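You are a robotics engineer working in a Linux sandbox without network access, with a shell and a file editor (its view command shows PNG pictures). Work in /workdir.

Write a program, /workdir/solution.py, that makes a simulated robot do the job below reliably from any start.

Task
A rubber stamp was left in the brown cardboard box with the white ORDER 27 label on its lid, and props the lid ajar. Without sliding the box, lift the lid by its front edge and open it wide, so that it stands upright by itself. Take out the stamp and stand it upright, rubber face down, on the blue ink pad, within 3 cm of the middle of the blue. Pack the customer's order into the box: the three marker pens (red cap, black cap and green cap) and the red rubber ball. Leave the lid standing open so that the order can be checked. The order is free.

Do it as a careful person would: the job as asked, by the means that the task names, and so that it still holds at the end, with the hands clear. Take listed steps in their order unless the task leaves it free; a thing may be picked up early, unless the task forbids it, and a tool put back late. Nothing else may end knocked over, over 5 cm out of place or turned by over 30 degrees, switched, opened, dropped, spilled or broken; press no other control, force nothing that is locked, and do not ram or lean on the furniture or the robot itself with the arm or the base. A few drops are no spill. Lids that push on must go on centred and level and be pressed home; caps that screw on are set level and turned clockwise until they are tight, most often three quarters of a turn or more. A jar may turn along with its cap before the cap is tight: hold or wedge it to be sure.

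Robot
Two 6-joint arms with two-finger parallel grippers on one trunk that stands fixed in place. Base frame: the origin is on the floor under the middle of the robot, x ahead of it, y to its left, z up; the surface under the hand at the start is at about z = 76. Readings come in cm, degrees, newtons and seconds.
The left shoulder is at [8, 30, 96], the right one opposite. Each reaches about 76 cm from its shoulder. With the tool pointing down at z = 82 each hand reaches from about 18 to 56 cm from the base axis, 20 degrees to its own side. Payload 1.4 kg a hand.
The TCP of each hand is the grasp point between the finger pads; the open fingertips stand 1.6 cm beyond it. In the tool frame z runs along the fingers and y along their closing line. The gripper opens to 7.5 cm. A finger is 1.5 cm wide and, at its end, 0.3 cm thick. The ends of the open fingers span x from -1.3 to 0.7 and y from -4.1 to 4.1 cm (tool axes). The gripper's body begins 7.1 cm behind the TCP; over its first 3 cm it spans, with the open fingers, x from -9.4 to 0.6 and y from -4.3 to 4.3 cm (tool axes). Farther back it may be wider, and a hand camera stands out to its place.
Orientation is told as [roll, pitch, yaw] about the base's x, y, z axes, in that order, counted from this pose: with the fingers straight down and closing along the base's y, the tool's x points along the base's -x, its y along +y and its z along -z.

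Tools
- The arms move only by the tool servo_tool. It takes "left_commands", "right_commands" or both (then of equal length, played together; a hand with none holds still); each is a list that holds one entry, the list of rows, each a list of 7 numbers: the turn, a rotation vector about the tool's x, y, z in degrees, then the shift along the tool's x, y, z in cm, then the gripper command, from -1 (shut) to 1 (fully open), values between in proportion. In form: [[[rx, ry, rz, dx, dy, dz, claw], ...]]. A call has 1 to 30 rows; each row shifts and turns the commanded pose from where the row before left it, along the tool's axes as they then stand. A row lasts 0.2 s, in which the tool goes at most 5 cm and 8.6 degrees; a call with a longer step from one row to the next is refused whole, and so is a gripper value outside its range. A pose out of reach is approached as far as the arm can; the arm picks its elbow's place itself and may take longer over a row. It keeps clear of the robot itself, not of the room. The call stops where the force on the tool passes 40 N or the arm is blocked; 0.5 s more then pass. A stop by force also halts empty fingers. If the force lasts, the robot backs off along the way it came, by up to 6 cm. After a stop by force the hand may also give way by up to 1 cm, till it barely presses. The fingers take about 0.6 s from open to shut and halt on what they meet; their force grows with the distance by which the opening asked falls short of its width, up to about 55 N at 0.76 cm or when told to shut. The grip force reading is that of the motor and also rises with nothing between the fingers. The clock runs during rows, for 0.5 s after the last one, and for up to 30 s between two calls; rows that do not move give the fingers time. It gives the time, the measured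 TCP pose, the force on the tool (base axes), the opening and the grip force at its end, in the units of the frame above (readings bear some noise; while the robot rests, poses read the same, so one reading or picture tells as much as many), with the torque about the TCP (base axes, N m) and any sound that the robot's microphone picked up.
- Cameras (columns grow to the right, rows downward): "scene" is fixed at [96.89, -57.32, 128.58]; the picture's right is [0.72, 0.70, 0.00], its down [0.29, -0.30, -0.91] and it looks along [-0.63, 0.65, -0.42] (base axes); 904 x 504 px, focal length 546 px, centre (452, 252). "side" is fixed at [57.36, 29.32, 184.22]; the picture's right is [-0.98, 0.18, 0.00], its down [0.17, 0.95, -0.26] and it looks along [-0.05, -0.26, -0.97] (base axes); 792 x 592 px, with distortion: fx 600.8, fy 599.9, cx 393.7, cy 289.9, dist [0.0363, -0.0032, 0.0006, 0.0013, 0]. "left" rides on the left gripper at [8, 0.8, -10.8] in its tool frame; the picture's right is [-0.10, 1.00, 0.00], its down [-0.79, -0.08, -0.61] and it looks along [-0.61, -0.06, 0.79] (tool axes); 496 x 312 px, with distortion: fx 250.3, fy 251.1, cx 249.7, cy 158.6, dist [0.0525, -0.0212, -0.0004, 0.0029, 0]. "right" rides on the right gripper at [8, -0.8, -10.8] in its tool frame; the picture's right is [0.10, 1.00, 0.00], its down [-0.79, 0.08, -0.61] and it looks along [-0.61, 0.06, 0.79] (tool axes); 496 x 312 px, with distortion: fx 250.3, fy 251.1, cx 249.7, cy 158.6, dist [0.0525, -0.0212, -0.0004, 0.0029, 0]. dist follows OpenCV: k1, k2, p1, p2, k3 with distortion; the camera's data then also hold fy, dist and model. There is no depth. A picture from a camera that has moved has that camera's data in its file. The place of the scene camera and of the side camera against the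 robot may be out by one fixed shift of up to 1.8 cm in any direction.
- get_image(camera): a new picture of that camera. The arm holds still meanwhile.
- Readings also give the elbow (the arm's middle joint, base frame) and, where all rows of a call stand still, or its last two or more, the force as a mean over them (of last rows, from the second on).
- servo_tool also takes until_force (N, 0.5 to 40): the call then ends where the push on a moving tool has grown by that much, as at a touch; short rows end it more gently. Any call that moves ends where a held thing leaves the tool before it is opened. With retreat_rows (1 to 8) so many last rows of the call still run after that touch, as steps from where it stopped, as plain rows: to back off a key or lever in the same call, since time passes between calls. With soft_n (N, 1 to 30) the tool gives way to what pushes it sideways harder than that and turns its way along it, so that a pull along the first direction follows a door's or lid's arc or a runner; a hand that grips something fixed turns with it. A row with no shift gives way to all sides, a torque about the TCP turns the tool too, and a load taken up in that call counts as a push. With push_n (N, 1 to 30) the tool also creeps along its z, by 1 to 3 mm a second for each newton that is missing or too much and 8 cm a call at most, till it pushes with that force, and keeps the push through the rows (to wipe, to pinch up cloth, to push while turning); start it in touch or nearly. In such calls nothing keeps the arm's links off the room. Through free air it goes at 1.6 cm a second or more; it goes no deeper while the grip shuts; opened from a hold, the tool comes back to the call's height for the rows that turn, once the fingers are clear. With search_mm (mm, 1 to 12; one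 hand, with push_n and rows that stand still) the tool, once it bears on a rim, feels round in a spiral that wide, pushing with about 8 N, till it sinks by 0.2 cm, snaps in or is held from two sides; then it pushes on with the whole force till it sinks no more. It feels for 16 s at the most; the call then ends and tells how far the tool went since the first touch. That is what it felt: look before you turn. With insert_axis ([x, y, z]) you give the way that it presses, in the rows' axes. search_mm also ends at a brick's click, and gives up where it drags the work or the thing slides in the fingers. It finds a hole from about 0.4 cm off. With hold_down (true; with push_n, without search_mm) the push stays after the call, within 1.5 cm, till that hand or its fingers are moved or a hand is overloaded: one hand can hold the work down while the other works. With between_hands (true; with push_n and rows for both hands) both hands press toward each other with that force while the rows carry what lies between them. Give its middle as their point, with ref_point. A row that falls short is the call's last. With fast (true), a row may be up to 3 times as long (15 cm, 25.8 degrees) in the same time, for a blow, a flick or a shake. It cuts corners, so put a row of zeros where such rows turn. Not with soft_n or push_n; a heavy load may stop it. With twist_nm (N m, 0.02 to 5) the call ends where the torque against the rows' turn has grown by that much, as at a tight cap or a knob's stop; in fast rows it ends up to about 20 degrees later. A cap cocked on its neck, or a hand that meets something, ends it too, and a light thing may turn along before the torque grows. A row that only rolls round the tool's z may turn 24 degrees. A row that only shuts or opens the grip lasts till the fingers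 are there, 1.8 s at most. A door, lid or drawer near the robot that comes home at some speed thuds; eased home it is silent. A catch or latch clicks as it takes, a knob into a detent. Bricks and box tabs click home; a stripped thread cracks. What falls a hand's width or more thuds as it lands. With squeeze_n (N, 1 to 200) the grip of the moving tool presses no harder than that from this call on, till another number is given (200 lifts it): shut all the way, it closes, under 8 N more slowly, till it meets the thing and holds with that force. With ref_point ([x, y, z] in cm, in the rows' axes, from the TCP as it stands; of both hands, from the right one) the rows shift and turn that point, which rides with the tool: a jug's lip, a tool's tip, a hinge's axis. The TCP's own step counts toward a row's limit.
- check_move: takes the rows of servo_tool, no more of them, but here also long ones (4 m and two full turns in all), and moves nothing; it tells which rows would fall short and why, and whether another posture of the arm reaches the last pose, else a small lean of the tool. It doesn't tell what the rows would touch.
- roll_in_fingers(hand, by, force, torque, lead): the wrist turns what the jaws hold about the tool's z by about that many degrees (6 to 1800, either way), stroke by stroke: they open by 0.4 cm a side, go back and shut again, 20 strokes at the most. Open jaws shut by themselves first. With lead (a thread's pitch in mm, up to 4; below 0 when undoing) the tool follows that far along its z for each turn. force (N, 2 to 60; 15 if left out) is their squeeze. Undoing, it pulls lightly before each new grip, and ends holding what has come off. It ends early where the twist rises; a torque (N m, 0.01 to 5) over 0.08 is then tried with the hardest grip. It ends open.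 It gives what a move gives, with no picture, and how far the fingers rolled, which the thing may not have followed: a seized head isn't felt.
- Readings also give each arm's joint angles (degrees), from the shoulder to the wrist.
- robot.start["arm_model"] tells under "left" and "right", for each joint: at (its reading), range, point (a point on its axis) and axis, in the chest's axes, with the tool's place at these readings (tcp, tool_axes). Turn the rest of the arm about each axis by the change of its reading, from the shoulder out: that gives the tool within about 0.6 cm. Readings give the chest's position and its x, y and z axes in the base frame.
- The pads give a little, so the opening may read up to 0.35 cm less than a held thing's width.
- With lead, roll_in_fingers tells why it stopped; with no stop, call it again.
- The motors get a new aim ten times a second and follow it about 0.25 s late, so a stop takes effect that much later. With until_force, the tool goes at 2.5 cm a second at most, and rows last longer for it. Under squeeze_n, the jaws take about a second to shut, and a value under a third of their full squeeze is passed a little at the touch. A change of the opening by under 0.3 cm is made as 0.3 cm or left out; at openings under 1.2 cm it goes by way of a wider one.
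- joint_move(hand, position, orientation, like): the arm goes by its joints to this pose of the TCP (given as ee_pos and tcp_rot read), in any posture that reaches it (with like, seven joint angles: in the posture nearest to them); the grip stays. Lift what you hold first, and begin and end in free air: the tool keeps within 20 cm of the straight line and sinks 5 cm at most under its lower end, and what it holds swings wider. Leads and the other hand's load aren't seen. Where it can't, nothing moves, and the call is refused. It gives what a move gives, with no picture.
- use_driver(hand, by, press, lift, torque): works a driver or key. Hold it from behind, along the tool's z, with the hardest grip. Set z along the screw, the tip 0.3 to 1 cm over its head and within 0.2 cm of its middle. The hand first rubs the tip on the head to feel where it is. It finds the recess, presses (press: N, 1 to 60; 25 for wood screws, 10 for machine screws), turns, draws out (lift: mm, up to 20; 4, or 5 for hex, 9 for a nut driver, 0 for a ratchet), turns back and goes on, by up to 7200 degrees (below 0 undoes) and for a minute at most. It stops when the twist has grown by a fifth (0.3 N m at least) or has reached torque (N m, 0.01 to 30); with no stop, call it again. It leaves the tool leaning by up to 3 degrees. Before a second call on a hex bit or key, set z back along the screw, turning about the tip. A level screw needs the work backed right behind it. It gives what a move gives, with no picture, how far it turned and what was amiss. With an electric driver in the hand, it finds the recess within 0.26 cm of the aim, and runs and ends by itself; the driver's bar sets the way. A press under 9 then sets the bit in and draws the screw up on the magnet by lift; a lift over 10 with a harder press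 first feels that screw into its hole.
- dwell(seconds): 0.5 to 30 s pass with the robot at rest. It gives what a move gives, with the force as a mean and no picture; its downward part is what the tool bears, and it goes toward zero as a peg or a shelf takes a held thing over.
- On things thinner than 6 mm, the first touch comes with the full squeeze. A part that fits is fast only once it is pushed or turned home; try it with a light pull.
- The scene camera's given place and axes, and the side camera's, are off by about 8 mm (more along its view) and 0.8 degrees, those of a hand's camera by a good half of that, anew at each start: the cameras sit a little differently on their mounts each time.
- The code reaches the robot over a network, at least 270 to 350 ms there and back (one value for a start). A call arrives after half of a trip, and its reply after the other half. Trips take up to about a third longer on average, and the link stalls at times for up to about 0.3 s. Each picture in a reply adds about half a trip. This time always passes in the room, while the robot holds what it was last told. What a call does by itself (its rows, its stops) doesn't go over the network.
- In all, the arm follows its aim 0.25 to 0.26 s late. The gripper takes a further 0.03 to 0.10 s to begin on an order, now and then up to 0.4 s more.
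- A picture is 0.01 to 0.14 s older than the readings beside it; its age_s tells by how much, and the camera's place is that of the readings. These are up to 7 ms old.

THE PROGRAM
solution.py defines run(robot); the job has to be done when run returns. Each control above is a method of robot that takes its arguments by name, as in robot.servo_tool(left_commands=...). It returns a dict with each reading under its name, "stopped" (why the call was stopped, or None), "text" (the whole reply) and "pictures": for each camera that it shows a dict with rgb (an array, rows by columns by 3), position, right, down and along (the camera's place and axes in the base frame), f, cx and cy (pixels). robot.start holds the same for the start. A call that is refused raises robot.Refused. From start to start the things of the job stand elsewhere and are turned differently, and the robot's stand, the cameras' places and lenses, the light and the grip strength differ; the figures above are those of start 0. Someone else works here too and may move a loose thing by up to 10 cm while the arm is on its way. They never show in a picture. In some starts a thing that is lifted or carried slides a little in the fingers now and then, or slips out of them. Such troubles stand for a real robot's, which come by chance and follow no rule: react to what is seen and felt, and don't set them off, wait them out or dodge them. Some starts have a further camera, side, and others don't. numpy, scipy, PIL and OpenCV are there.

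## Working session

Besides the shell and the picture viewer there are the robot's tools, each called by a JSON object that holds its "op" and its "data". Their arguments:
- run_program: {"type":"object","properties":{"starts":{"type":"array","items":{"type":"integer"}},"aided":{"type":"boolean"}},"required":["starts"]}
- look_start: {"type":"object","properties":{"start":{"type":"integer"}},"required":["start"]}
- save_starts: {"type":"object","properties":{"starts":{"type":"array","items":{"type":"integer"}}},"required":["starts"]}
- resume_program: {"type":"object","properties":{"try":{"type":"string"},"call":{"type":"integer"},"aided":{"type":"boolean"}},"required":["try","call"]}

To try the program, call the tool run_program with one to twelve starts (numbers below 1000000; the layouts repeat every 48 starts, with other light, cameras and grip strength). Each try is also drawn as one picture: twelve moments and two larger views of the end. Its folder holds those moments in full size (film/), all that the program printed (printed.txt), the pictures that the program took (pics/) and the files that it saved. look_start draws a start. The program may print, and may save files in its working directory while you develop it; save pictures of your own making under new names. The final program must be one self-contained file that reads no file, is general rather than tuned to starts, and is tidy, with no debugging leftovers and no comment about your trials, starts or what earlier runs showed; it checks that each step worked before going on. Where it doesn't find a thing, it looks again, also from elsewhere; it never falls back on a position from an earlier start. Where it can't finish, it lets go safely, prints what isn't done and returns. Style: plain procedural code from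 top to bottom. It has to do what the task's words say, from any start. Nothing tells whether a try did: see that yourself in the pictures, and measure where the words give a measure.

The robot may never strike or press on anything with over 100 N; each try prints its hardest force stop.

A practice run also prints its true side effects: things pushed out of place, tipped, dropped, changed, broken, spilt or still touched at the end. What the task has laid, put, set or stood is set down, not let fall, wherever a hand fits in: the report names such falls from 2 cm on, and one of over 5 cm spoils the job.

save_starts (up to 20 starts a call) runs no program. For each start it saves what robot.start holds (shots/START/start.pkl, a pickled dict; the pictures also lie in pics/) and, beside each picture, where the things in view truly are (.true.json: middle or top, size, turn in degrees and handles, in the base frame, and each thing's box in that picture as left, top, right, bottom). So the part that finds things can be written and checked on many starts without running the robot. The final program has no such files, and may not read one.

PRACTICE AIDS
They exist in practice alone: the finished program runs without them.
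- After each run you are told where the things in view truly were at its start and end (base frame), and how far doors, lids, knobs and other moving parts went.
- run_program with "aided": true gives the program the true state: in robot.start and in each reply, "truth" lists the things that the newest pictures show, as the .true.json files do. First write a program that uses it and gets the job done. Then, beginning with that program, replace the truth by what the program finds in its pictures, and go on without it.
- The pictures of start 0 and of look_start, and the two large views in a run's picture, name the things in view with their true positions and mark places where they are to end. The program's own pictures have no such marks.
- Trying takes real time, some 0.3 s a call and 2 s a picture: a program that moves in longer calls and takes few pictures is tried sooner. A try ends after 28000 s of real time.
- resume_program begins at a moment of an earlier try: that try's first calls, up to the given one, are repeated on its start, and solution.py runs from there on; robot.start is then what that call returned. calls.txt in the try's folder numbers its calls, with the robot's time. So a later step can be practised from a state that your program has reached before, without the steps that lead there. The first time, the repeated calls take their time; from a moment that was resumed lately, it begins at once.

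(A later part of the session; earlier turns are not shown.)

```bash
cd /workdir; sed -n 520,1160p solution.py
```

```text
# ---------------------------------------------------------------- the box and its lid
# Box frame: origin in the middle of the hinge, x from the front to the back, z up.

LID_AJAR, LID_WIDE = 7.7, 98.0
LID_TOP, LID_FRONT, LID_BACK, LID_HALF, LID_SKIRT = 6.22, -23.74, -0.62, 11.52, 12.95
LID_EDGE, LID_CORNER = np.array([-24.42, 0.0, 0.3]), np.array([-24.54, 12.5, 2.22])
LABEL_MIDDLE, LABEL_HALF = np.array([-12.16, 0.0, LID_TOP]), (2.53, 5.53)
TRAY_FRONT, TRAY_HALF, TRAY_WALL = -23.4, 10.45, 5.7


def hinge(angle):
    return pose(rot([0, angle, 0]), [0, 0, 0])


def box_wire(angle=LID_AJAR, spacing=1.2):
    """Edges of the nearly shut box in the box frame, and which of them belong to the label."""
    x, (a, b) = LABEL_MIDDLE[0], LABEL_HALF
    label = [s for k in (-1, 1) for s in (([x - a + 0.4, k * b, LID_TOP], [x + a - 0.4, k * b, LID_TOP], UP),
                                          ([x + k * a, 0.4 - b, LID_TOP], [x + k * a, b - 0.4, LID_TOP], UP))]
    ahead = [-1, 0, 0.1]
    lid = [([LID_FRONT, -11, LID_TOP], [LID_FRONT, 11, LID_TOP], [-0.6, 0, 1]),
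           ([LID_BACK, -11, LID_TOP - 0.05], [LID_BACK, 11, LID_TOP - 0.05], UP),
           (LID_EDGE - [0, 9.3, 0], LID_EDGE + [0, 9.3, 0], ahead)]
    tray = [([TRAY_FRONT, -10, 0], [TRAY_FRONT, 10, 0], [-1, 0, -0.45])]
    for k in (-1, 1):
        corner = LID_CORNER * [1, k, 1]
        lid += [([LID_FRONT + 0.5, k * LID_HALF, LID_TOP], [LID_BACK - 0.5, k * LID_HALF, LID_TOP], [0, 0.4 * k, 1]),
                ([-20, k * LID_SKIRT, 0.41], [-6, k * LID_SKIRT, 0.41], [0, k, 0.25]),
                (LID_EDGE + [0, k * 9.6, 0], corner, ahead), ([-21.7, k * LID_SKIRT, 0.41], corner, [0, k, 0.2])]
        turns = np.linspace(0, 2 * np.pi, int(9.6 / spacing) + 1)[:, None]
        hole = [-24.03, k * 3.51, 3.69] + 0.73 * (np.cos(turns) * [0.11, 0, 0.99] + np.sin(turns) * [0, 1, 0])
        lid += [(p, q, [-1, 0, -0.2]) for p, q in zip(hole, hole[1:])]
    parts, H = [wire(label, spacing / 1.5), wire(lid, spacing), wire(tray, spacing)], hinge(angle)[:3, :3]
    P, D, N = (np.vstack([parts[0][i] @ H.T, parts[1][i] @ H.T, parts[2][i]]) for i in range(3))
    return P, D, N, np.arange(len(P)) < len(parts[0][0])


def seen_wire(T, B, model):
    P, D, N, special = model
    P, D, N = apply(B, P), D @ B[:3, :3].T, N @ B[:3, :3].T
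    facing = (unit(T[:3, 3] - P) * N).sum(1) > 0.08
    facing &= apply(inv(T), P)[:, 2] > 4
    return P[facing], D[facing], special[facing]


def align(cam, B, model, turn, shift):
    """Coarse search for the camera pose that lays the model's edges on those of the picture."""
    grey = cv2.GaussianBlur(np.log(cam['rgb'][..., 0] + 25), (0, 0), 1.5)
    gx, gy = (cv2.Sobel(grey, cv2.CV_32F, i, 1 - i) / 8 for i in (1, 0))
    P, D, _ = seen_wire(cam['T'], B, model)
    f, distance = cam['K'][0, 0], np.linalg.norm(P.mean(0) - cam['T'][:3, 3])
    span = 2 * int(min(24, f * (np.radians(turn) + shift / distance) / 2 + 1))
    moves = np.stack(np.meshgrid(*[np.arange(-span, span + 1, 2)] * 2), -1).reshape(-1, 1, 2)
    best = (-np.inf, None)
    for roll, ahead in itertools.product(np.arange(-int(turn / 1.5), int(turn / 1.5) + 1) * 1.5, (-0.5, 0, 0.5)):
        T = cam['T'] @ twist(np.array([0, 0, roll, 0, 0, ahead * shift]))
        uv = project(cam, P, T)
        d = unit(project(cam, P + 0.1 * D, T) - uv)
        Q = np.round(uv + moves).astype(int)
        u, v = Q[..., 0].clip(0, grey.shape[1] - 1), Q[..., 1].clip(0, grey.shape[0] - 1)
        across = np.minimum(np.abs(gx[v, u] * d[:, 1] - gy[v, u] * d[:, 0]), 0.04)
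        along = np.minimum(np.abs(gx[v, u] * d[:, 0] + gy[v, u] * d[:, 1]), 0.04)
        score = ((across - 0.5 * along) * in_view(cam, Q)).sum(1)
        if score.max() > best[0]:
            best = (score.max(), uv + moves[score.argmax()])
    ok = in_view(cam, best[1])
    if ok.sum() < 10:
        return np.zeros(6)
    return solve(lambda x: (project(cam, P[ok], cam['T'] @ twist(x)) - best[1][ok]).ravel() / 6,
                 np.zeros(6), [turn / 2] * 3 + [shift / 2] * 3, 3, 3)[0]


def fit_box(cam, B, model, turn, shift):
    """Camera pose at which the box at B fits the picture; turn and shift are the largest errors expected."""
    x = align(cam, B, model, turn, shift)
    warm = 2 * (cam['rgb'][..., 0] - cam['rgb'][..., 2])
    for reach in (5, 4, 3, 2, 1.5):
        T = cam['T'] @ twist(x)
        P, D, special = seen_wire(T, B, model)
        shown = in_view(cam, project(cam, P, T))
        if shown.sum() < 20:
            return None
        P, D, special = P[shown], D[shown], special[shown]
        ok, hit, normal = match_edges(cam, cam['rgb'], T, P, D, reach)
        if special.any():
            ok[special], hit[special], _ = match_edges(cam, warm, T, P[special], D[special], reach)
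        x, r, H = solve(lambda x: ((project(cam, P, cam['T'] @ twist(x)) - hit) * normal).sum(1) * ok / 0.8,
                        x, [turn / 2] * 3 + [shift / 2] * 3, reach / 2.5, 2)
    good = ok & (np.abs(r) < 1.1)
    return {'T': cam['T'] @ twist(x), 'info': H, 'count': good.sum(), 'share': good.mean()}


def label_spots(cam):
    """Places and turns of pale patches of the label's size on brown card, best first."""
    cell, spots = 0.4, []
    rgb, valid, P = top_view(cam, TABLE + 7.8, (55, 0), 72, cell)
    warm, grey = (warmth(rgb) * valid).astype(np.float32), np.log(rgb.mean(-1) + 20)
    busy = np.abs(grey - cv2.GaussianBlur(grey, (0, 0), 3))
    u, v = np.mgrid[-28:29, -28:29] * cell
    for yaw in np.radians(np.arange(-90, 90, 10)):
        a, b = np.abs(u * np.cos(yaw) + v * np.sin(yaw)), np.abs(v * np.cos(yaw) - u * np.sin(yaw))
        inner = (a < LABEL_HALF[0]) & (b < LABEL_HALF[1])
        border = (a < LABEL_HALF[0] + 3.5) & (b < LABEL_HALF[1] + 3)
        border &= (a > LABEL_HALF[0] + 0.7) | (b > LABEL_HALF[1] + 0.7)

        def mean(image, mask):
            return cv2.filter2D(image, -1, (mask / mask.sum()).astype(np.float32))
        around = mean(warm, border)
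        score = around - mean(warm, inner) - 1.5 * np.sqrt(np.maximum(mean(warm * warm, border) - around ** 2, 0))
        score *= (mean(busy, inner) > 0.04) & (mean(grey, inner) > mean(grey, border) - 0.4) & valid
        for i, j in np.argwhere((score > 0.004) & (score == cv2.dilate(score, np.ones((15, 15))))):
            spots.append((score[i, j], P[i, j], np.degrees(yaw)))
    kept = []
    for _, p, yaw in sorted(spots, key=lambda s: -s[0]):
        if all(np.linalg.norm(p - q) > 6 for q, _ in kept):
            kept.append((p, yaw))
    return kept[:3]


def box_fits(fit):
    return fit is not None and fit['count'] > 50 and fit['share'] > 0.75


def spot_box(cam):
    """The labelled box in one picture, its front towards the robot: the fit and the box frame it refers to."""
    found, model = [], box_wire()
    for p, yaw in label_spots(cam):
        yaw += 180 * (level(0, 0, yaw)[:3, 0] @ p < 0)
        for extra in (0, -5, 5):
            B = level(0, 0, yaw + extra, TABLE + 0.1)
            B[:2, 3] = (p - apply(B @ hinge(LID_AJAR), LABEL_MIDDLE))[:2]
            fit = fit_box(cam, B, model, *((8, 4) if cam['hand'] else (3, 4)))
            if box_fits(fit):
                found.append((fit, B))
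                break
    return max(found, key=lambda f: f[0]['count'], default=(None, None))


# ---------------------------------------------------------------- calibrating cameras and arms on the box

MOUNT_SPREAD = np.array([0.35] * 3 + [0.35] * 3)
OFFSET_USUAL = np.array([0.0, 0.5, 0.0, 0.5, 0.0, 0.0])
OFFSET_SPREAD = np.array([0.8, 0.7, 0.7, 3.5, 2.0, 2.5])
BASE_SPREAD = {'right': [0.2, 0.1, 0.1], 'left': [1.5, 0.6, 0.3]}
FIXED_SPREAD = np.array([0.45] * 3 + [1.0] * 3)
VIEW_NOISE = np.array([0.2] * 3 + [0.12] * 3)
CARD_TINT = (0.15, 0.0, -0.2)


def finger_wire():
    """Outline of the open fingers as their camera sees it, in the tool frame."""
    segments = []
    for k in (-1, 1):
        def at(x, y, z):
            return [x, k * (OPEN / 2 + y), z]
        segments += [(at(0.62, 0.22, 1.3), at(0.52, 0.71, -0.9), UP), (at(0.52, 0.86, -1.5), at(0.65, 2.22, -5.1), UP),
                     (at(-0.7, 0, 1.2), at(-4.19, 0.2, -2.6), UP)] + [(at(0.3, 0, 1.69), at(0.3, 0.3, 1.69), UP)] * 3
    return wire(segments, 0.42)[:2]


def fit_mount(hand):
    """How the camera sits on its gripper, from the fingers in the mean of the pictures taken so far."""
    arm = S[hand]
    cam = dict(arm['lens'], T=arm['seat'])
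    image = 60 * np.log(np.mean(arm['pictures'], 0) + 20)
    grey = cv2.GaussianBlur(image.mean(-1), (0, 0), 1.2)
    gx, gy = (cv2.Sobel(grey, cv2.CV_32F, i, 1 - i) / 8 for i in (1, 0))
    P, D = finger_wire()
    d = unit(project(cam, P + 0.1 * D) - project(cam, P))
    shifts = np.stack(np.meshgrid(*[np.arange(-1, 1.01, 0.1)] * 2, np.arange(-1.35, 1.36, 0.15)), -1).reshape(-1, 3)
    uv = project(cam, P, cam['T'] @ pose(np.eye(3), shifts))
    score = np.minimum(np.abs(sample(gx, uv) * d[:, 1] - sample(gy, uv) * d[:, 0]), 4).sum(1)
    x = np.r_[0, 0, 0, shifts[score.argmax()]]
    for reach in (3, 2, 1.5):
        ok, hit, normal = match_edges(cam, image, cam['T'] @ twist(x), P, D, reach, 2)
        x, _, H = solve(lambda x: ((project(cam, P, cam['T'] @ twist(x)) - hit) * normal).sum(1) * ok / 0.8,
                        x, MOUNT_SPREAD, 1.2, 2)
    arm['mount'] = x
    arm['fingers'] = x, np.linalg.cholesky(H + np.diag(MOUNT_SPREAD ** -2)).T


def eye(hand):
    """The hand camera's pose in the tool frame."""
    return S[hand]['seat'] @ twist(S[hand]['mount'])


def gripper_mask(hand, opening):
    cam = dict(S[hand]['lens'], T=eye(hand))
    mask = np.zeros(cam['hidden'].shape, np.uint8)
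    outline = np.array([(-7, 0, -6), (-0.4, 0, 1.7), (0.7, 0.1, 1.7), (0.55, 0.8, -1.2), (0.7, 2.35, -5.4),
                        (0.7, 2.35, -6.6), (-6, 2.35, -9)])
    w = opening / 2 + 2.35
    shapes = [(outline + [0, opening / 2, 0]) * [1, k, 1] for k in (-1, 1)]
    shapes.append([(0.7, -max(w, 4), -6.3), (0.7, max(w, 4), -6.3), (0.7, 5, -8.5), (0.7, -5, -8.5)])
    for shape in shapes:
        cv2.fillPoly(mask, [np.round(project(cam, shape)).astype(np.int32)], 1)
    return cv2.dilate(mask, cv2.getStructuringElement(cv2.MORPH_ELLIPSE, (9, 9))) > 0


def seen_through(name, picture):
    """A picture with the best known pose of its camera."""
    cam = camera(picture)
    cam['name'], cam['given'] = name, cam['T']
    if name in SIDE:
        cam['hand'], cam['q'] = name, joints(name, shifted(cam['T'], S[name]['base']) @ inv(S[name]['seat']))
        cam['hidden'] = gripper_mask(name, width(name))
    cam['T'] = true_camera(cam)
    return cam


def true_camera(cam):
    if cam['hand']:
        return tool_at(cam['hand'], cam['q'] + S[cam['hand']]['offset']) @ eye(cam['hand'])
    return cam['given'] @ twist(S['fixed'][cam['name']])


def look(name):
    return seen_through(name, call('get_image', camera=name)['pictures'][name])


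def note_cast(cam, T, B):
    """Measure a camera's colour cast on the label and on the card round it."""
    grid = np.array(list(itertools.product(np.linspace(-1, 1, 12), np.linspace(-1, 1, 20), [0])))
    casts = []
    for P, tint, darkest in ((grid * [2.1, 5, 0], (0, 0, 0), 60), (10 * grid[np.abs(grid[:, 0]) > 0.4], CARD_TINT, 0)):
        uv = project(cam, apply(B @ hinge(LID_AJAR), LABEL_MIDDLE + P), T)
        L = np.log(sample(cam['rgb'], uv)[in_view(cam, uv)] + 12)
        if len(L) > 20:
            L = np.median(L[L[:, 1] >= np.percentile(L[:, 1], darkest)], 0)
            casts.append(L - L[1] - tint)
    if len(casts) == 2:
        S['casts'].setdefault(cam['name'], []).append(np.mean(casts, 0))


def note_view(cam, fit, B):
    """Keep a fitted picture of the box as a measurement of its camera against the box."""
    note_cast(cam, fit['T'], B)
    spread = np.linalg.inv(fit['info'] / 3 + 1e-3 * np.eye(6)) + np.diag(VIEW_NOISE ** 2) * bool(cam['hand'])
    S['views'].append((cam, inv(fit['T']) @ B, np.linalg.cholesky(np.linalg.inv(spread)).T))


def adjust():
    """Solve all views together for the box's place and the errors of arms and cameras; returns each view's misfit."""
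    names, B = list(S['fixed']), S['box']

    def residual(x):
        S['box'] = level(B[0, 3] + x[0], B[1, 3] + x[1], yaw_of(B) + x[2], TABLE + 0.1 + x[3])
        out = []
        for hand, part in zip(SIDE, x[4:34].reshape(2, 15).copy()):
            arm = S[hand]
            arm['offset'], arm['base'], arm['mount'] = part[:6] + OFFSET_USUAL, part[6:9], part[9:]
            out.append(arm['fingers'][1] @ (arm['mount'] - arm['fingers'][0]))
        S['fixed'] = dict(zip(names, x[34:].reshape(-1, 6).copy()))
        out += [W @ untwist(G @ inv(S['box']) @ true_camera(cam)) for cam, G, W in S['views']]
        return np.concatenate(out)
    x = np.concatenate([np.zeros(4)] + [np.r_[S[h]['offset'] - OFFSET_USUAL, S[h]['base'], S[h]['mount']] for h in SIDE]
                       + [S['fixed'][name] for name in names])
    spread = np.concatenate([[30, 30, 30, 0.05]] + [np.r_[OFFSET_SPREAD, BASE_SPREAD[h], [9] * 6] for h in SIDE]
                            + [FIXED_SPREAD] * len(names))
    _, r, _ = solve(residual, x, spread, 2.5, 3)
    return np.linalg.norm(r[12:].reshape(-1, 6), axis=1)


def viewpoints(hand, target, points, distances, tilts=(0, 70), count=6000):
    """Reachable, clear tool poses whose camera looks at the target, with the share of the points each one shows."""
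    towards = target - arm_root(hand)
    heading = np.degrees(np.arctan2(towards[1], towards[0])) + PICK.uniform(-55, 55, count)
    R = tool_axes(heading, PICK.uniform(*tilts, count), PICK.uniform(-110, 110, count))
    sight = unit(np.c_[PICK.uniform(-0.12, 0.12, count), PICK.uniform(-0.36, -0.1, count), np.ones(count)])
    T = pose(R, target - (R @ apply(eye(hand), sight * PICK.uniform(*distances, (count, 1)))[..., None])[..., 0])
    T = T[(slack(hand, T) > 6) & (T[:, 2, 3] < TABLE + 36)]
    if len(T):
        T = T[clearance(hand, T, OPEN, scene_blocks() + robot_blocks(hand)) > 5]
    if not len(T):
        return T, np.zeros(0)
    cam = dict(S[hand]['lens'], hidden=gripper_mask(hand, OPEN))
    return T, in_view(cam, project(cam, points, T @ eye(hand))).mean(1)


def calibrate(hand, wanted=6):
    """Look at the box from several postures, as different as can be, and adjust after each."""
    model, taken, good = box_wire(), [], 0
    for _ in range(wanted + 5):
        B = S['box']
        middle = apply(B, [-14, 0, 7])
        far = max(0.0, np.linalg.norm((middle - arm_root(hand))[:2]) - 62)
        T, shown = viewpoints(hand, middle, apply(B, model[0]), (26 + far / 2, 38 + far))
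        if not len(T) or good >= wanted:
            break
        q = joints(hand, T)
        steep = unit((T @ eye(hand))[:, :3, 3] - middle) @ (B @ hinge(LID_AJAR))[:3, 2]
        scale = [1, 1, 1, 1, 1, 0.6]
        novelty = np.min([np.linalg.norm((q - t) * scale, axis=1) for t in taken], 0) if taken else -np.abs(q[:, 5]) / 5
        best = np.argmax(np.minimum(novelty, 55) + 150 * np.minimum(shown, 0.92) + 150 * np.minimum(steep, 0.45)
< truncated lines 295-357 >
...-0.8, -0.8, -1), 'blue': (-3.5, 0, 3.5) * 2 + (-1,),
             'wood': (5, 0, -5) * 2 + (0.7,), 'card': (0,) * 6 + (1,)}


def round_edge(colour, axis, stations, turns=(0, 180), bulge=0.0):
    """Outline samples of a round part at (distance along the axis, radius); turn 90 is the axis' end."""
    return [np.r_[np.multiply(axis, t), axis, r, np.radians(turn), bulge, np.zeros(6), CONTRASTS[colour]]
            for t, r in stations for turn in turns]


def straight_edge(colour, a, b, spacing, faces=(0, 0, 0, 0, 0, 0)):
    """Samples of an edge; with the normals of its two faces, it counts only where it bounds the view of the part."""
    P, D, _ = wire([(a, b, UP)], spacing)
    return [np.r_[p, d, 0, 0, 0, faces, CONTRASTS[colour]] for p, d in zip(P, D)]


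def brick_edges(colour, middle, half, spacing):
    rows, axes = [], np.eye(3)
    for i, j, k in ((0, 1, 2), (1, 2, 0), (2, 0, 1)):
        for a, b in itertools.product((-1, 1), repeat=2):
            centre = middle + (a * axes[j] + b * axes[k]) * half
            if half[i] > 0.5:
                faces = np.r_[a * axes[j], b * axes[k]]
                rows += straight_edge(colour, centre - axes[i] * half, centre + axes[i] * half, spacing, faces)
    return rows


def make_shape(outline, spots, balls=(), rests=(), yaws=(0,), plain=1.0):
    """Rests are the turns and heights in which the thing can lie; plain is the share of it sure to show its colour."""
    return {'outline': np.array(outline), 'spots': [(colour, np.array(P, float)) for colour, P in spots],
            'balls': np.array(balls, float), 'rests': rests, 'yaws': np.array(yaws, float), 'plain': plain}


def pen_shape(colour):
    """x runs along the pen towards its cap."""
    x = [1, 0, 0]
    outline = (round_edge('white', x, [(t, 0.87) for t in np.linspace(-5.4, 1.5, 7)])
               + round_edge('white', x, [(-5.9, 0)], (270, 270), 0.87)
               + round_edge('white', x, [(2.0, 0)], (90, 90), 0.9)
               + round_edge(colour, x, [(t, 0.93) for t in (2.7, 3.7, 4.7, 5.7)])
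               + round_edge(colour, x, [(5.85, 0.9)], (60, 120)))
    spots = [('white', [(t, 0, 0.4) for t in (0, -1.2, -3.5, -4.6, 1)]),
             (colour, [(t, 0, 0.3) for t in (3, 3.8, 4.6, 5.4, 6)])]
    return make_shape(outline, spots, [(t, 0, 0, 0.92) for t in np.linspace(-5.85, 5.85, 11)],
                      [(np.eye(3), 0.9)], range(0, 360, 10))


def stamp_shape():
    """The origin is the middle of the knob, z runs from the rubber to the knob and x along the labelled block.

    It can stand, lie on a side or an end of the block, or lean on the pad with the block or the knob."""
    outline = (round_edge('wood', UP, [(0, 1.53)], range(-22, 203, 22))
               + round_edge('wood', UP, [(-1.4, 1.2), (-2.3, 0.85), (-3.3, 0.7)])
               + brick_edges('wood', np.array([0, 0, -5.12]), np.array([3.0, 1.42, 0.72]), 1.1))
    spots = [('wood', [(0, 0, 0), (0.6, 0, 0), (-0.6, 0, 0), (0, 0.6, 0), (0, -0.6, 0), (0, 0, -1.5)]),
             ('wood or white', [(x, y, -4.6) for x in (-2.2, -1.2, 1.2, 2.2) for y in (-0.7, 0.7)])]
    balls = [(0, 0, 0, 1.55), (0, 0, -1.5, 1.2), (0, 0, -3, 0.8)]
    balls += [(x, y, -5.3, 0.9) for x in (-2.2, -0.75, 0.75, 2.2) for y in (-0.6, 0.6)]
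    lying = ([90, 0, 0], [0, 109, 0], [108, 0, 0], [73, 0, 0])
    rests = [(np.eye(3), KNOB_HEIGHT)] + [(rot(turn), 1.52) for turn in lying]
    return make_shape(outline, spots, balls, rests, range(0, 360, 15))


def tray_shape():
    x, y, z = TRAY_FRONT, TRAY_HALF, TRAY_WALL
    edges = [([x, -10, 0], [x, 10, 0])]
    for k in (-1, 1):
        edges += [([x, k * 2.4, z], [x, k * 10.2, z]), ([-19.5, k * y, z - 0.15], [-2.7, k * y, z - 0.15]),
                  ([-22.5, k * y, 0], [-1.5, k * y, 0]), ([x, k * y, 0.3], [x, k * y, z - 0.5]),
                  ([-2.2, k * y, 5.1], [-0.4, k * y, 1])]
    return make_shape([row for a, b in edges for row in straight_edge('card', a, b, 1.5)],
                      [('card', [(u, v, 2) for u in (-21, -15, -9, -3) for v in (-8.5, 0, 8.5)])])


def lid_shape():
    edges = [([LID_FRONT, -11, LID_TOP], [LID_FRONT, 11, LID_TOP]), (LID_EDGE - [0, 9.3, 0], LID_EDGE + [0, 9.3, 0])]
    for k in (-1, 1):
        corner = LID_CORNER * [1, k, 1]
        edges += [([LID_FRONT, k * LID_HALF, LID_TOP], [-8, k * LID_HALF, LID_TOP]),
                  ([-21.7, k * LID_SKIRT, 0.41], [-8, k * LID_SKIRT, 0.41]), (LID_EDGE + [0, k * 9.6, 0], corner),
                  ([-21.7, k * LID_SKIRT, 0.41], corner), (corner, [LID_FRONT, k * LID_HALF, LID_TOP])]
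    return make_shape([row for a, b in edges for row in straight_edge('card', a, b, 1.3)],
                      [('card', [(-23, y, z) for y in (-9, -6, 0, 6, 9) for z in (1.5, 5.5)])])


SHAPES = {name: pen_shape(name.split()[0]) for name in PENS}
SHAPES['stamp'], SHAPES['tray'], SHAPES['lid'] = stamp_shape(), tray_shape(), lid_shape()
SHAPES['ball'] = make_shape(round_edge('ball', [0.6, 0.64, 0.48], [(0, 2.25)], range(0, 360, 15)),
                            [('ball', 1.9 * unit(list(itertools.product((-1, 0, 1), repeat=3))))],
                            [(0, 0, 0, 2.25)], [(np.eye(3), 2.25)], plain=0.45)
SHAPES['pad'] = make_shape(brick_edges('blue', np.zeros(3), np.array([4.8, 2.9, 0.02]), 1.0),
                           [('blue', [(x, y, 0) for x in (0, -3.5, 3.5) for y in (0, -1.8, 1.8)])],
                           (), [(np.eye(3), PAD_HEIGHT)], range(0, 180, 10))


def screened(blocks, origin, P):
    """Which points lie behind a block, seen from the origin."""
    behind = np.zeros(P.shape[:-1], bool)
    P = P - 0.7 * unit(P - origin)
    for T, half, rounding in blocks:
        a, half = apply(T, origin), half + rounding
        d = apply(T, P) - a + 1e-9
        near, far = (-half * np.sign(d) - a) / d, (half * np.sign(d) - a) / d
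        behind |= np.maximum(near.max(-1), 0) < np.minimum(far.min(-1), 1)
    return behind


def overlaps(balls, origins, P):
    """Which lines of sight through the points meet one of the balls."""
    centres = balls[:, :3] - origins
    along = unit(P - origins) @ np.swapaxes(centres, -1, -2)
    return ((centres ** 2).sum(-1)[:, None] - along ** 2 < balls[:, 3] ** 2).any(-1)


def colours_at(cam, P):
    """Balanced log colours at points (poses by samples), and which of them the picture shows."""
    if 'log' not in cam:
        gain = np.exp(-np.median(S['casts'].get(cam['name'], [np.zeros(3)]), 0))
        cam['log'] = np.log(np.minimum(cam['rgb'] * gain, 255 * gain.min()) + 12).astype(np.float32)
    uv = project(cam, P).astype(np.float32)
    found = [cv2.remap(cam['log'], part[..., 0], part[..., 1], cv2.INTER_LINEAR)
             for part in np.array_split(uv, len(uv) // 30000 + 1)]
    return np.concatenate(found), in_view(cam, uv, 1)


def has_colour(L, colour):
    features = L @ np.array([[1, -1, 0], [0, -1, 1], [1, 0, -1], [0, 1, 0]]).T
    margins = [np.minimum(features - low, high - features).min(-1)
               for low, high in map(COLOURS.get, colour.split(' or '))]
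    return np.clip(0.5 + np.max(margins, 0) / 0.06, 0, 1)


def judge(cam, shape, T, step, screens):
    """For poses T: the score, the share of the outline in view, how well that is marked, and the worst colour match."""
    rows, origin = shape['outline'], cam['T'][:3, 3]
    columns = np.split(rows, [3, 6, 7, 8, 9, 12, 15, 18, 21], axis=1)
    centre, axis, radius, turn, bulge, one, two, first, second, most = columns
    sight = centre - apply(inv(T), origin[None])
    step = np.maximum(step, 1.3 * np.linalg.norm(sight, axis=-1, keepdims=True) / cam['K'][0, 0])
    sight = unit(sight)
    side = unit(np.cross(axis, sight))
    out = np.cos(turn) * side + np.sin(turn) * np.cross(sight, side)
    out *= np.where((out * (one + two)).sum(-1, keepdims=True) < 0, -1, 1)
    counts = (sight * one).sum(-1) * (sight * two).sum(-1) <= 0
    edge = centre + radius * out + bulge * np.cross(axis, side)
    if shape is SHAPES['stamp']:
        counts &= ~overlaps(shape['balls'], apply(inv(T), origin[None]), edge + 0.35 * out)
    (inner, shown), (outer, beside) = (colours_at(cam, apply(T, edge + k * step * out)) for k in (-1, 1))
    shown &= beside & counts & ~screened(screens, origin, apply(T, edge))
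    change = inner - outer
    plain = np.abs(change).mean(-1) * 4 + np.abs(change[..., 0] - change[..., 2]) * 4
    contrasts = [(change * first).sum(-1), (change * second).sum(-1), np.minimum(plain, most[:, 0])]
    marked = np.max(contrasts, 0).clip(-0.5, 1)
    score = (np.where(shown, marked, 0.35) * counts).sum(1) / counts.sum(1)
    worst = np.ones(len(T))
    for colour, P in shape['spots']:
        L, seen = colours_at(cam, apply(T, P))
        seen &= ~screened(screens, origin, apply(T, P))
        match = np.minimum(np.where(seen, has_colour(L, colour), 0.45).mean(1) / shape['plain'], 1)
        score += 0.7 * match / len(shape['spots'])
        worst = np.minimum(worst, match)
    return score, shown.sum(1) / counts.sum(1), (marked * shown).sum(1) / np.maximum(shown.sum(1), 1), worst


def scores(cam, shape, T, step, screens):
    """The scores of many poses, worked out in portions."""
    return np.concatenate([judge(cam, shape, part, step, screens)[0] for part in np.array_split(T, len(T) // 2000 + 1)])


def sharpen(cam, shape, poses, spread, screens, step=0.45):
    """Close in on the best of poses(x), starting round x = 0; returns the pose and its verdict."""
    x, spread = np.zeros(len(spread)), np.array(spread, float)
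    for _ in range(8):
        tries = x + spread * PICK.normal(size=(160, len(x)))
        best = tries[np.argsort(-judge(cam, shape, poses(tries), step, screens)[0])[:14]]
        x, spread, step = best.mean(0), 0.3 * spread + 0.7 * best.std(0), max(0.13, 0.8 * step)
    T = poses(x[None])
    return T[0], [v[0] for v in judge(cam, shape, T, 0.35, screens)]


def ring(centre, radius):
    return centre + np.vstack([np.zeros(3), rot(np.arange(0, 360, 30)[:, None] * UP) @ [radius, 0, 0]])


def slid(T):
    """Poses near T, shifted in x and y and turned about the vertical."""
    return lambda x: pose(rot(x[:, 2:] * UP) @ T[:3, :3], T[:3, 3] + x * [1, 1, 0])


def in_tray(P, margin=0.0):
    Q = apply(inv(S['box']), P)
    return (Q[..., 0] > TRAY_FRONT + margin) & (Q[..., 0] < -margin) & (np.abs(Q[..., 1]) < TRAY_HALF - margin)


def near_box(P):
    """Which places lie in the part of the bench where things are looked for."""
    Q = apply(inv(S['box']), P)[..., :2]
    return ((Q > [-40.5, -41]) & (Q < [15, 72])).all(-1)


def support(P):
    """Height of what a thing stands on at these places."""
    z = TABLE + TRAY_FLOOR * in_tray(P)
    if 'pad' in S['things']:
        z = z + PAD_HEIGHT * (np.abs(apply(inv(S['things']['pad']), P)[..., :2]) < [5.5, 3.6]).all(-1)
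    return z


def screens_for(cam, name=None):
    """What may stand between this camera and the thing that is looked for."""
    screens = box_blocks() + [b for hand in SIDE if hand != cam['hand'] for b in arm_blocks(hand)]
    screens += [b for tall in ('stamp', 'ball') if tall != name and tall in S['things']
                for b in thing_blocks(tall, S['things'][tall])]
    for hand in SIDE:
        if S[hand]['holds'] not in (None, name):
            screens += thing_blocks(S[hand]['holds'], where(hand) @ inv(S[hand]['grip']))
    return screens


def convincing(verdict, share, marked=0.84, colour=0.55):
    return verdict[1] > share and verdict[2] > marked and verdict[3] > colour


def on_other_pen(cam, T, screens):
    """Which poses of the black pen lie along a red or green one, whose barrel against the dark bench looks alike."""
    P = apply(T, [(t, 0, 0.3) for t in np.arange(-9.5, 6.6, 0.5)])
    L, shown = colours_at(cam, P)
    shown &= ~screened(screens, cam['T'][:3, 3], P)
    taken = ((has_colour(L, 'red or green') > 0.5) & shown).sum(1) > 4
    for name in {'red pen', 'green pen'} & set(S['things']):
        barrel = apply(inv(S['things'][name]) @ T, [(-4, 0, 0), (0, 0, 0)])
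        taken |= (np.abs(barrel[..., :2]) < [7, 0.9]).all((1, 2))
    return taken


def find(cam, name, centre, reach, share=0.55):
    """The pose of a thing that rests within reach of the centre, or None.

    A wide search asks for a better match. What is out of view is not held against the thing's last pose."""
    shape, screens, last = SHAPES[name], screens_for(cam, name), S['things'].get(name)
    steps = np.arange(-reach, reach + 0.1, 0.5)
    grid = np.stack(np.broadcast_arrays(centre[0] + steps[:, None], centre[1] + steps, 0.0), -1).reshape(-1, 3)
    allowed = near_box(grid)
    for spot in [] if cam['hand'] else S['empty'].get(name, []):
        allowed &= np.linalg.norm(grid[:, :2] - spot[:2], axis=1) > 4
    grid = grid[allowed]
    ground, found = (TABLE if name == 'pad' else support(grid)), []
    for R, height in shape['rests'] if len(grid) else ():
        grid[:, 2] = ground + height
        L, shown = colours_at(cam, grid[:, None] + ring(np.zeros(3), {'pad': 2.5, 'ball': 1.2}.get(name, 0))[::3])
        P = grid[((has_colour(L, shape['spots'][0][0]) > 0.5) & shown).any(1) | (reach < 3)]
        T = pose(rot(shape['yaws'][:, None] * UP) @ R, P[:, None]).reshape(-1, 4, 4)
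        if name in PENS and last is not None and reach < 3:
            T = T[T[:, :3, 0] @ last[:3, 0] > 0]
        for colour, spots in shape['spots'][::-1]:
            if len(T):
                L, shown = colours_at(cam, apply(T, spots[::2]))
                T = T[np.where(shown, has_colour(L, colour), 0.5).mean(1) > 0.45 * shape['plain']]
        if not len(T):
            continue
        T = T[PICK.permutation(len(T))[:60000]]
        score = scores(cam, shape, T, 0.5, screens)
        if name == 'black pen':
            likely = np.argsort(-score)[:3000]
            T, score = T[likely], score[likely] * ~on_other_pen(cam, T[likely], screens)
        for _ in range(2 if reach < 20 else 4):
            best = T[score.argmax()]
            if score.max() > 0.75:
                found.append(sharpen(cam, shape, slid(best), (0.4, 0.4, 6), screens))
            score[np.linalg.norm(T[:, :3, 3] - best[:3, 3], axis=1) < 2] = 0
    if last is not None:
        found.append(sharpen(cam, shape, slid(last), (0.35, 0.35, 3), screens))
        found[-1][1][0] += 1.04 - found[-1][1][1]
    found = [f for f in found if name != 'black pen' or not on_other_pen(cam, f[0][None], screens)[0]]
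    found.sort(key=lambda f: -f[1][0] - 0.05 * f[0][2, 2])
    return next((T for T, verdict in found if convincing(verdict, share, *((0.72, 0.4) if reach < 3 else ()))), None)


# ---------------------------------------------------------------- what is in the way

def tray_blocks():
    B, up = S['box'], TRAY_WALL / 2
    return [block(B, [TRAY_FRONT, 0, up], [0.15, TRAY_HALF, up])] + [
        block(B, [TRAY_FRONT / 2, k * TRAY_HALF, up], [-TRAY_FRONT / 2, 0.15, up]) for k in (-1, 1)]
```

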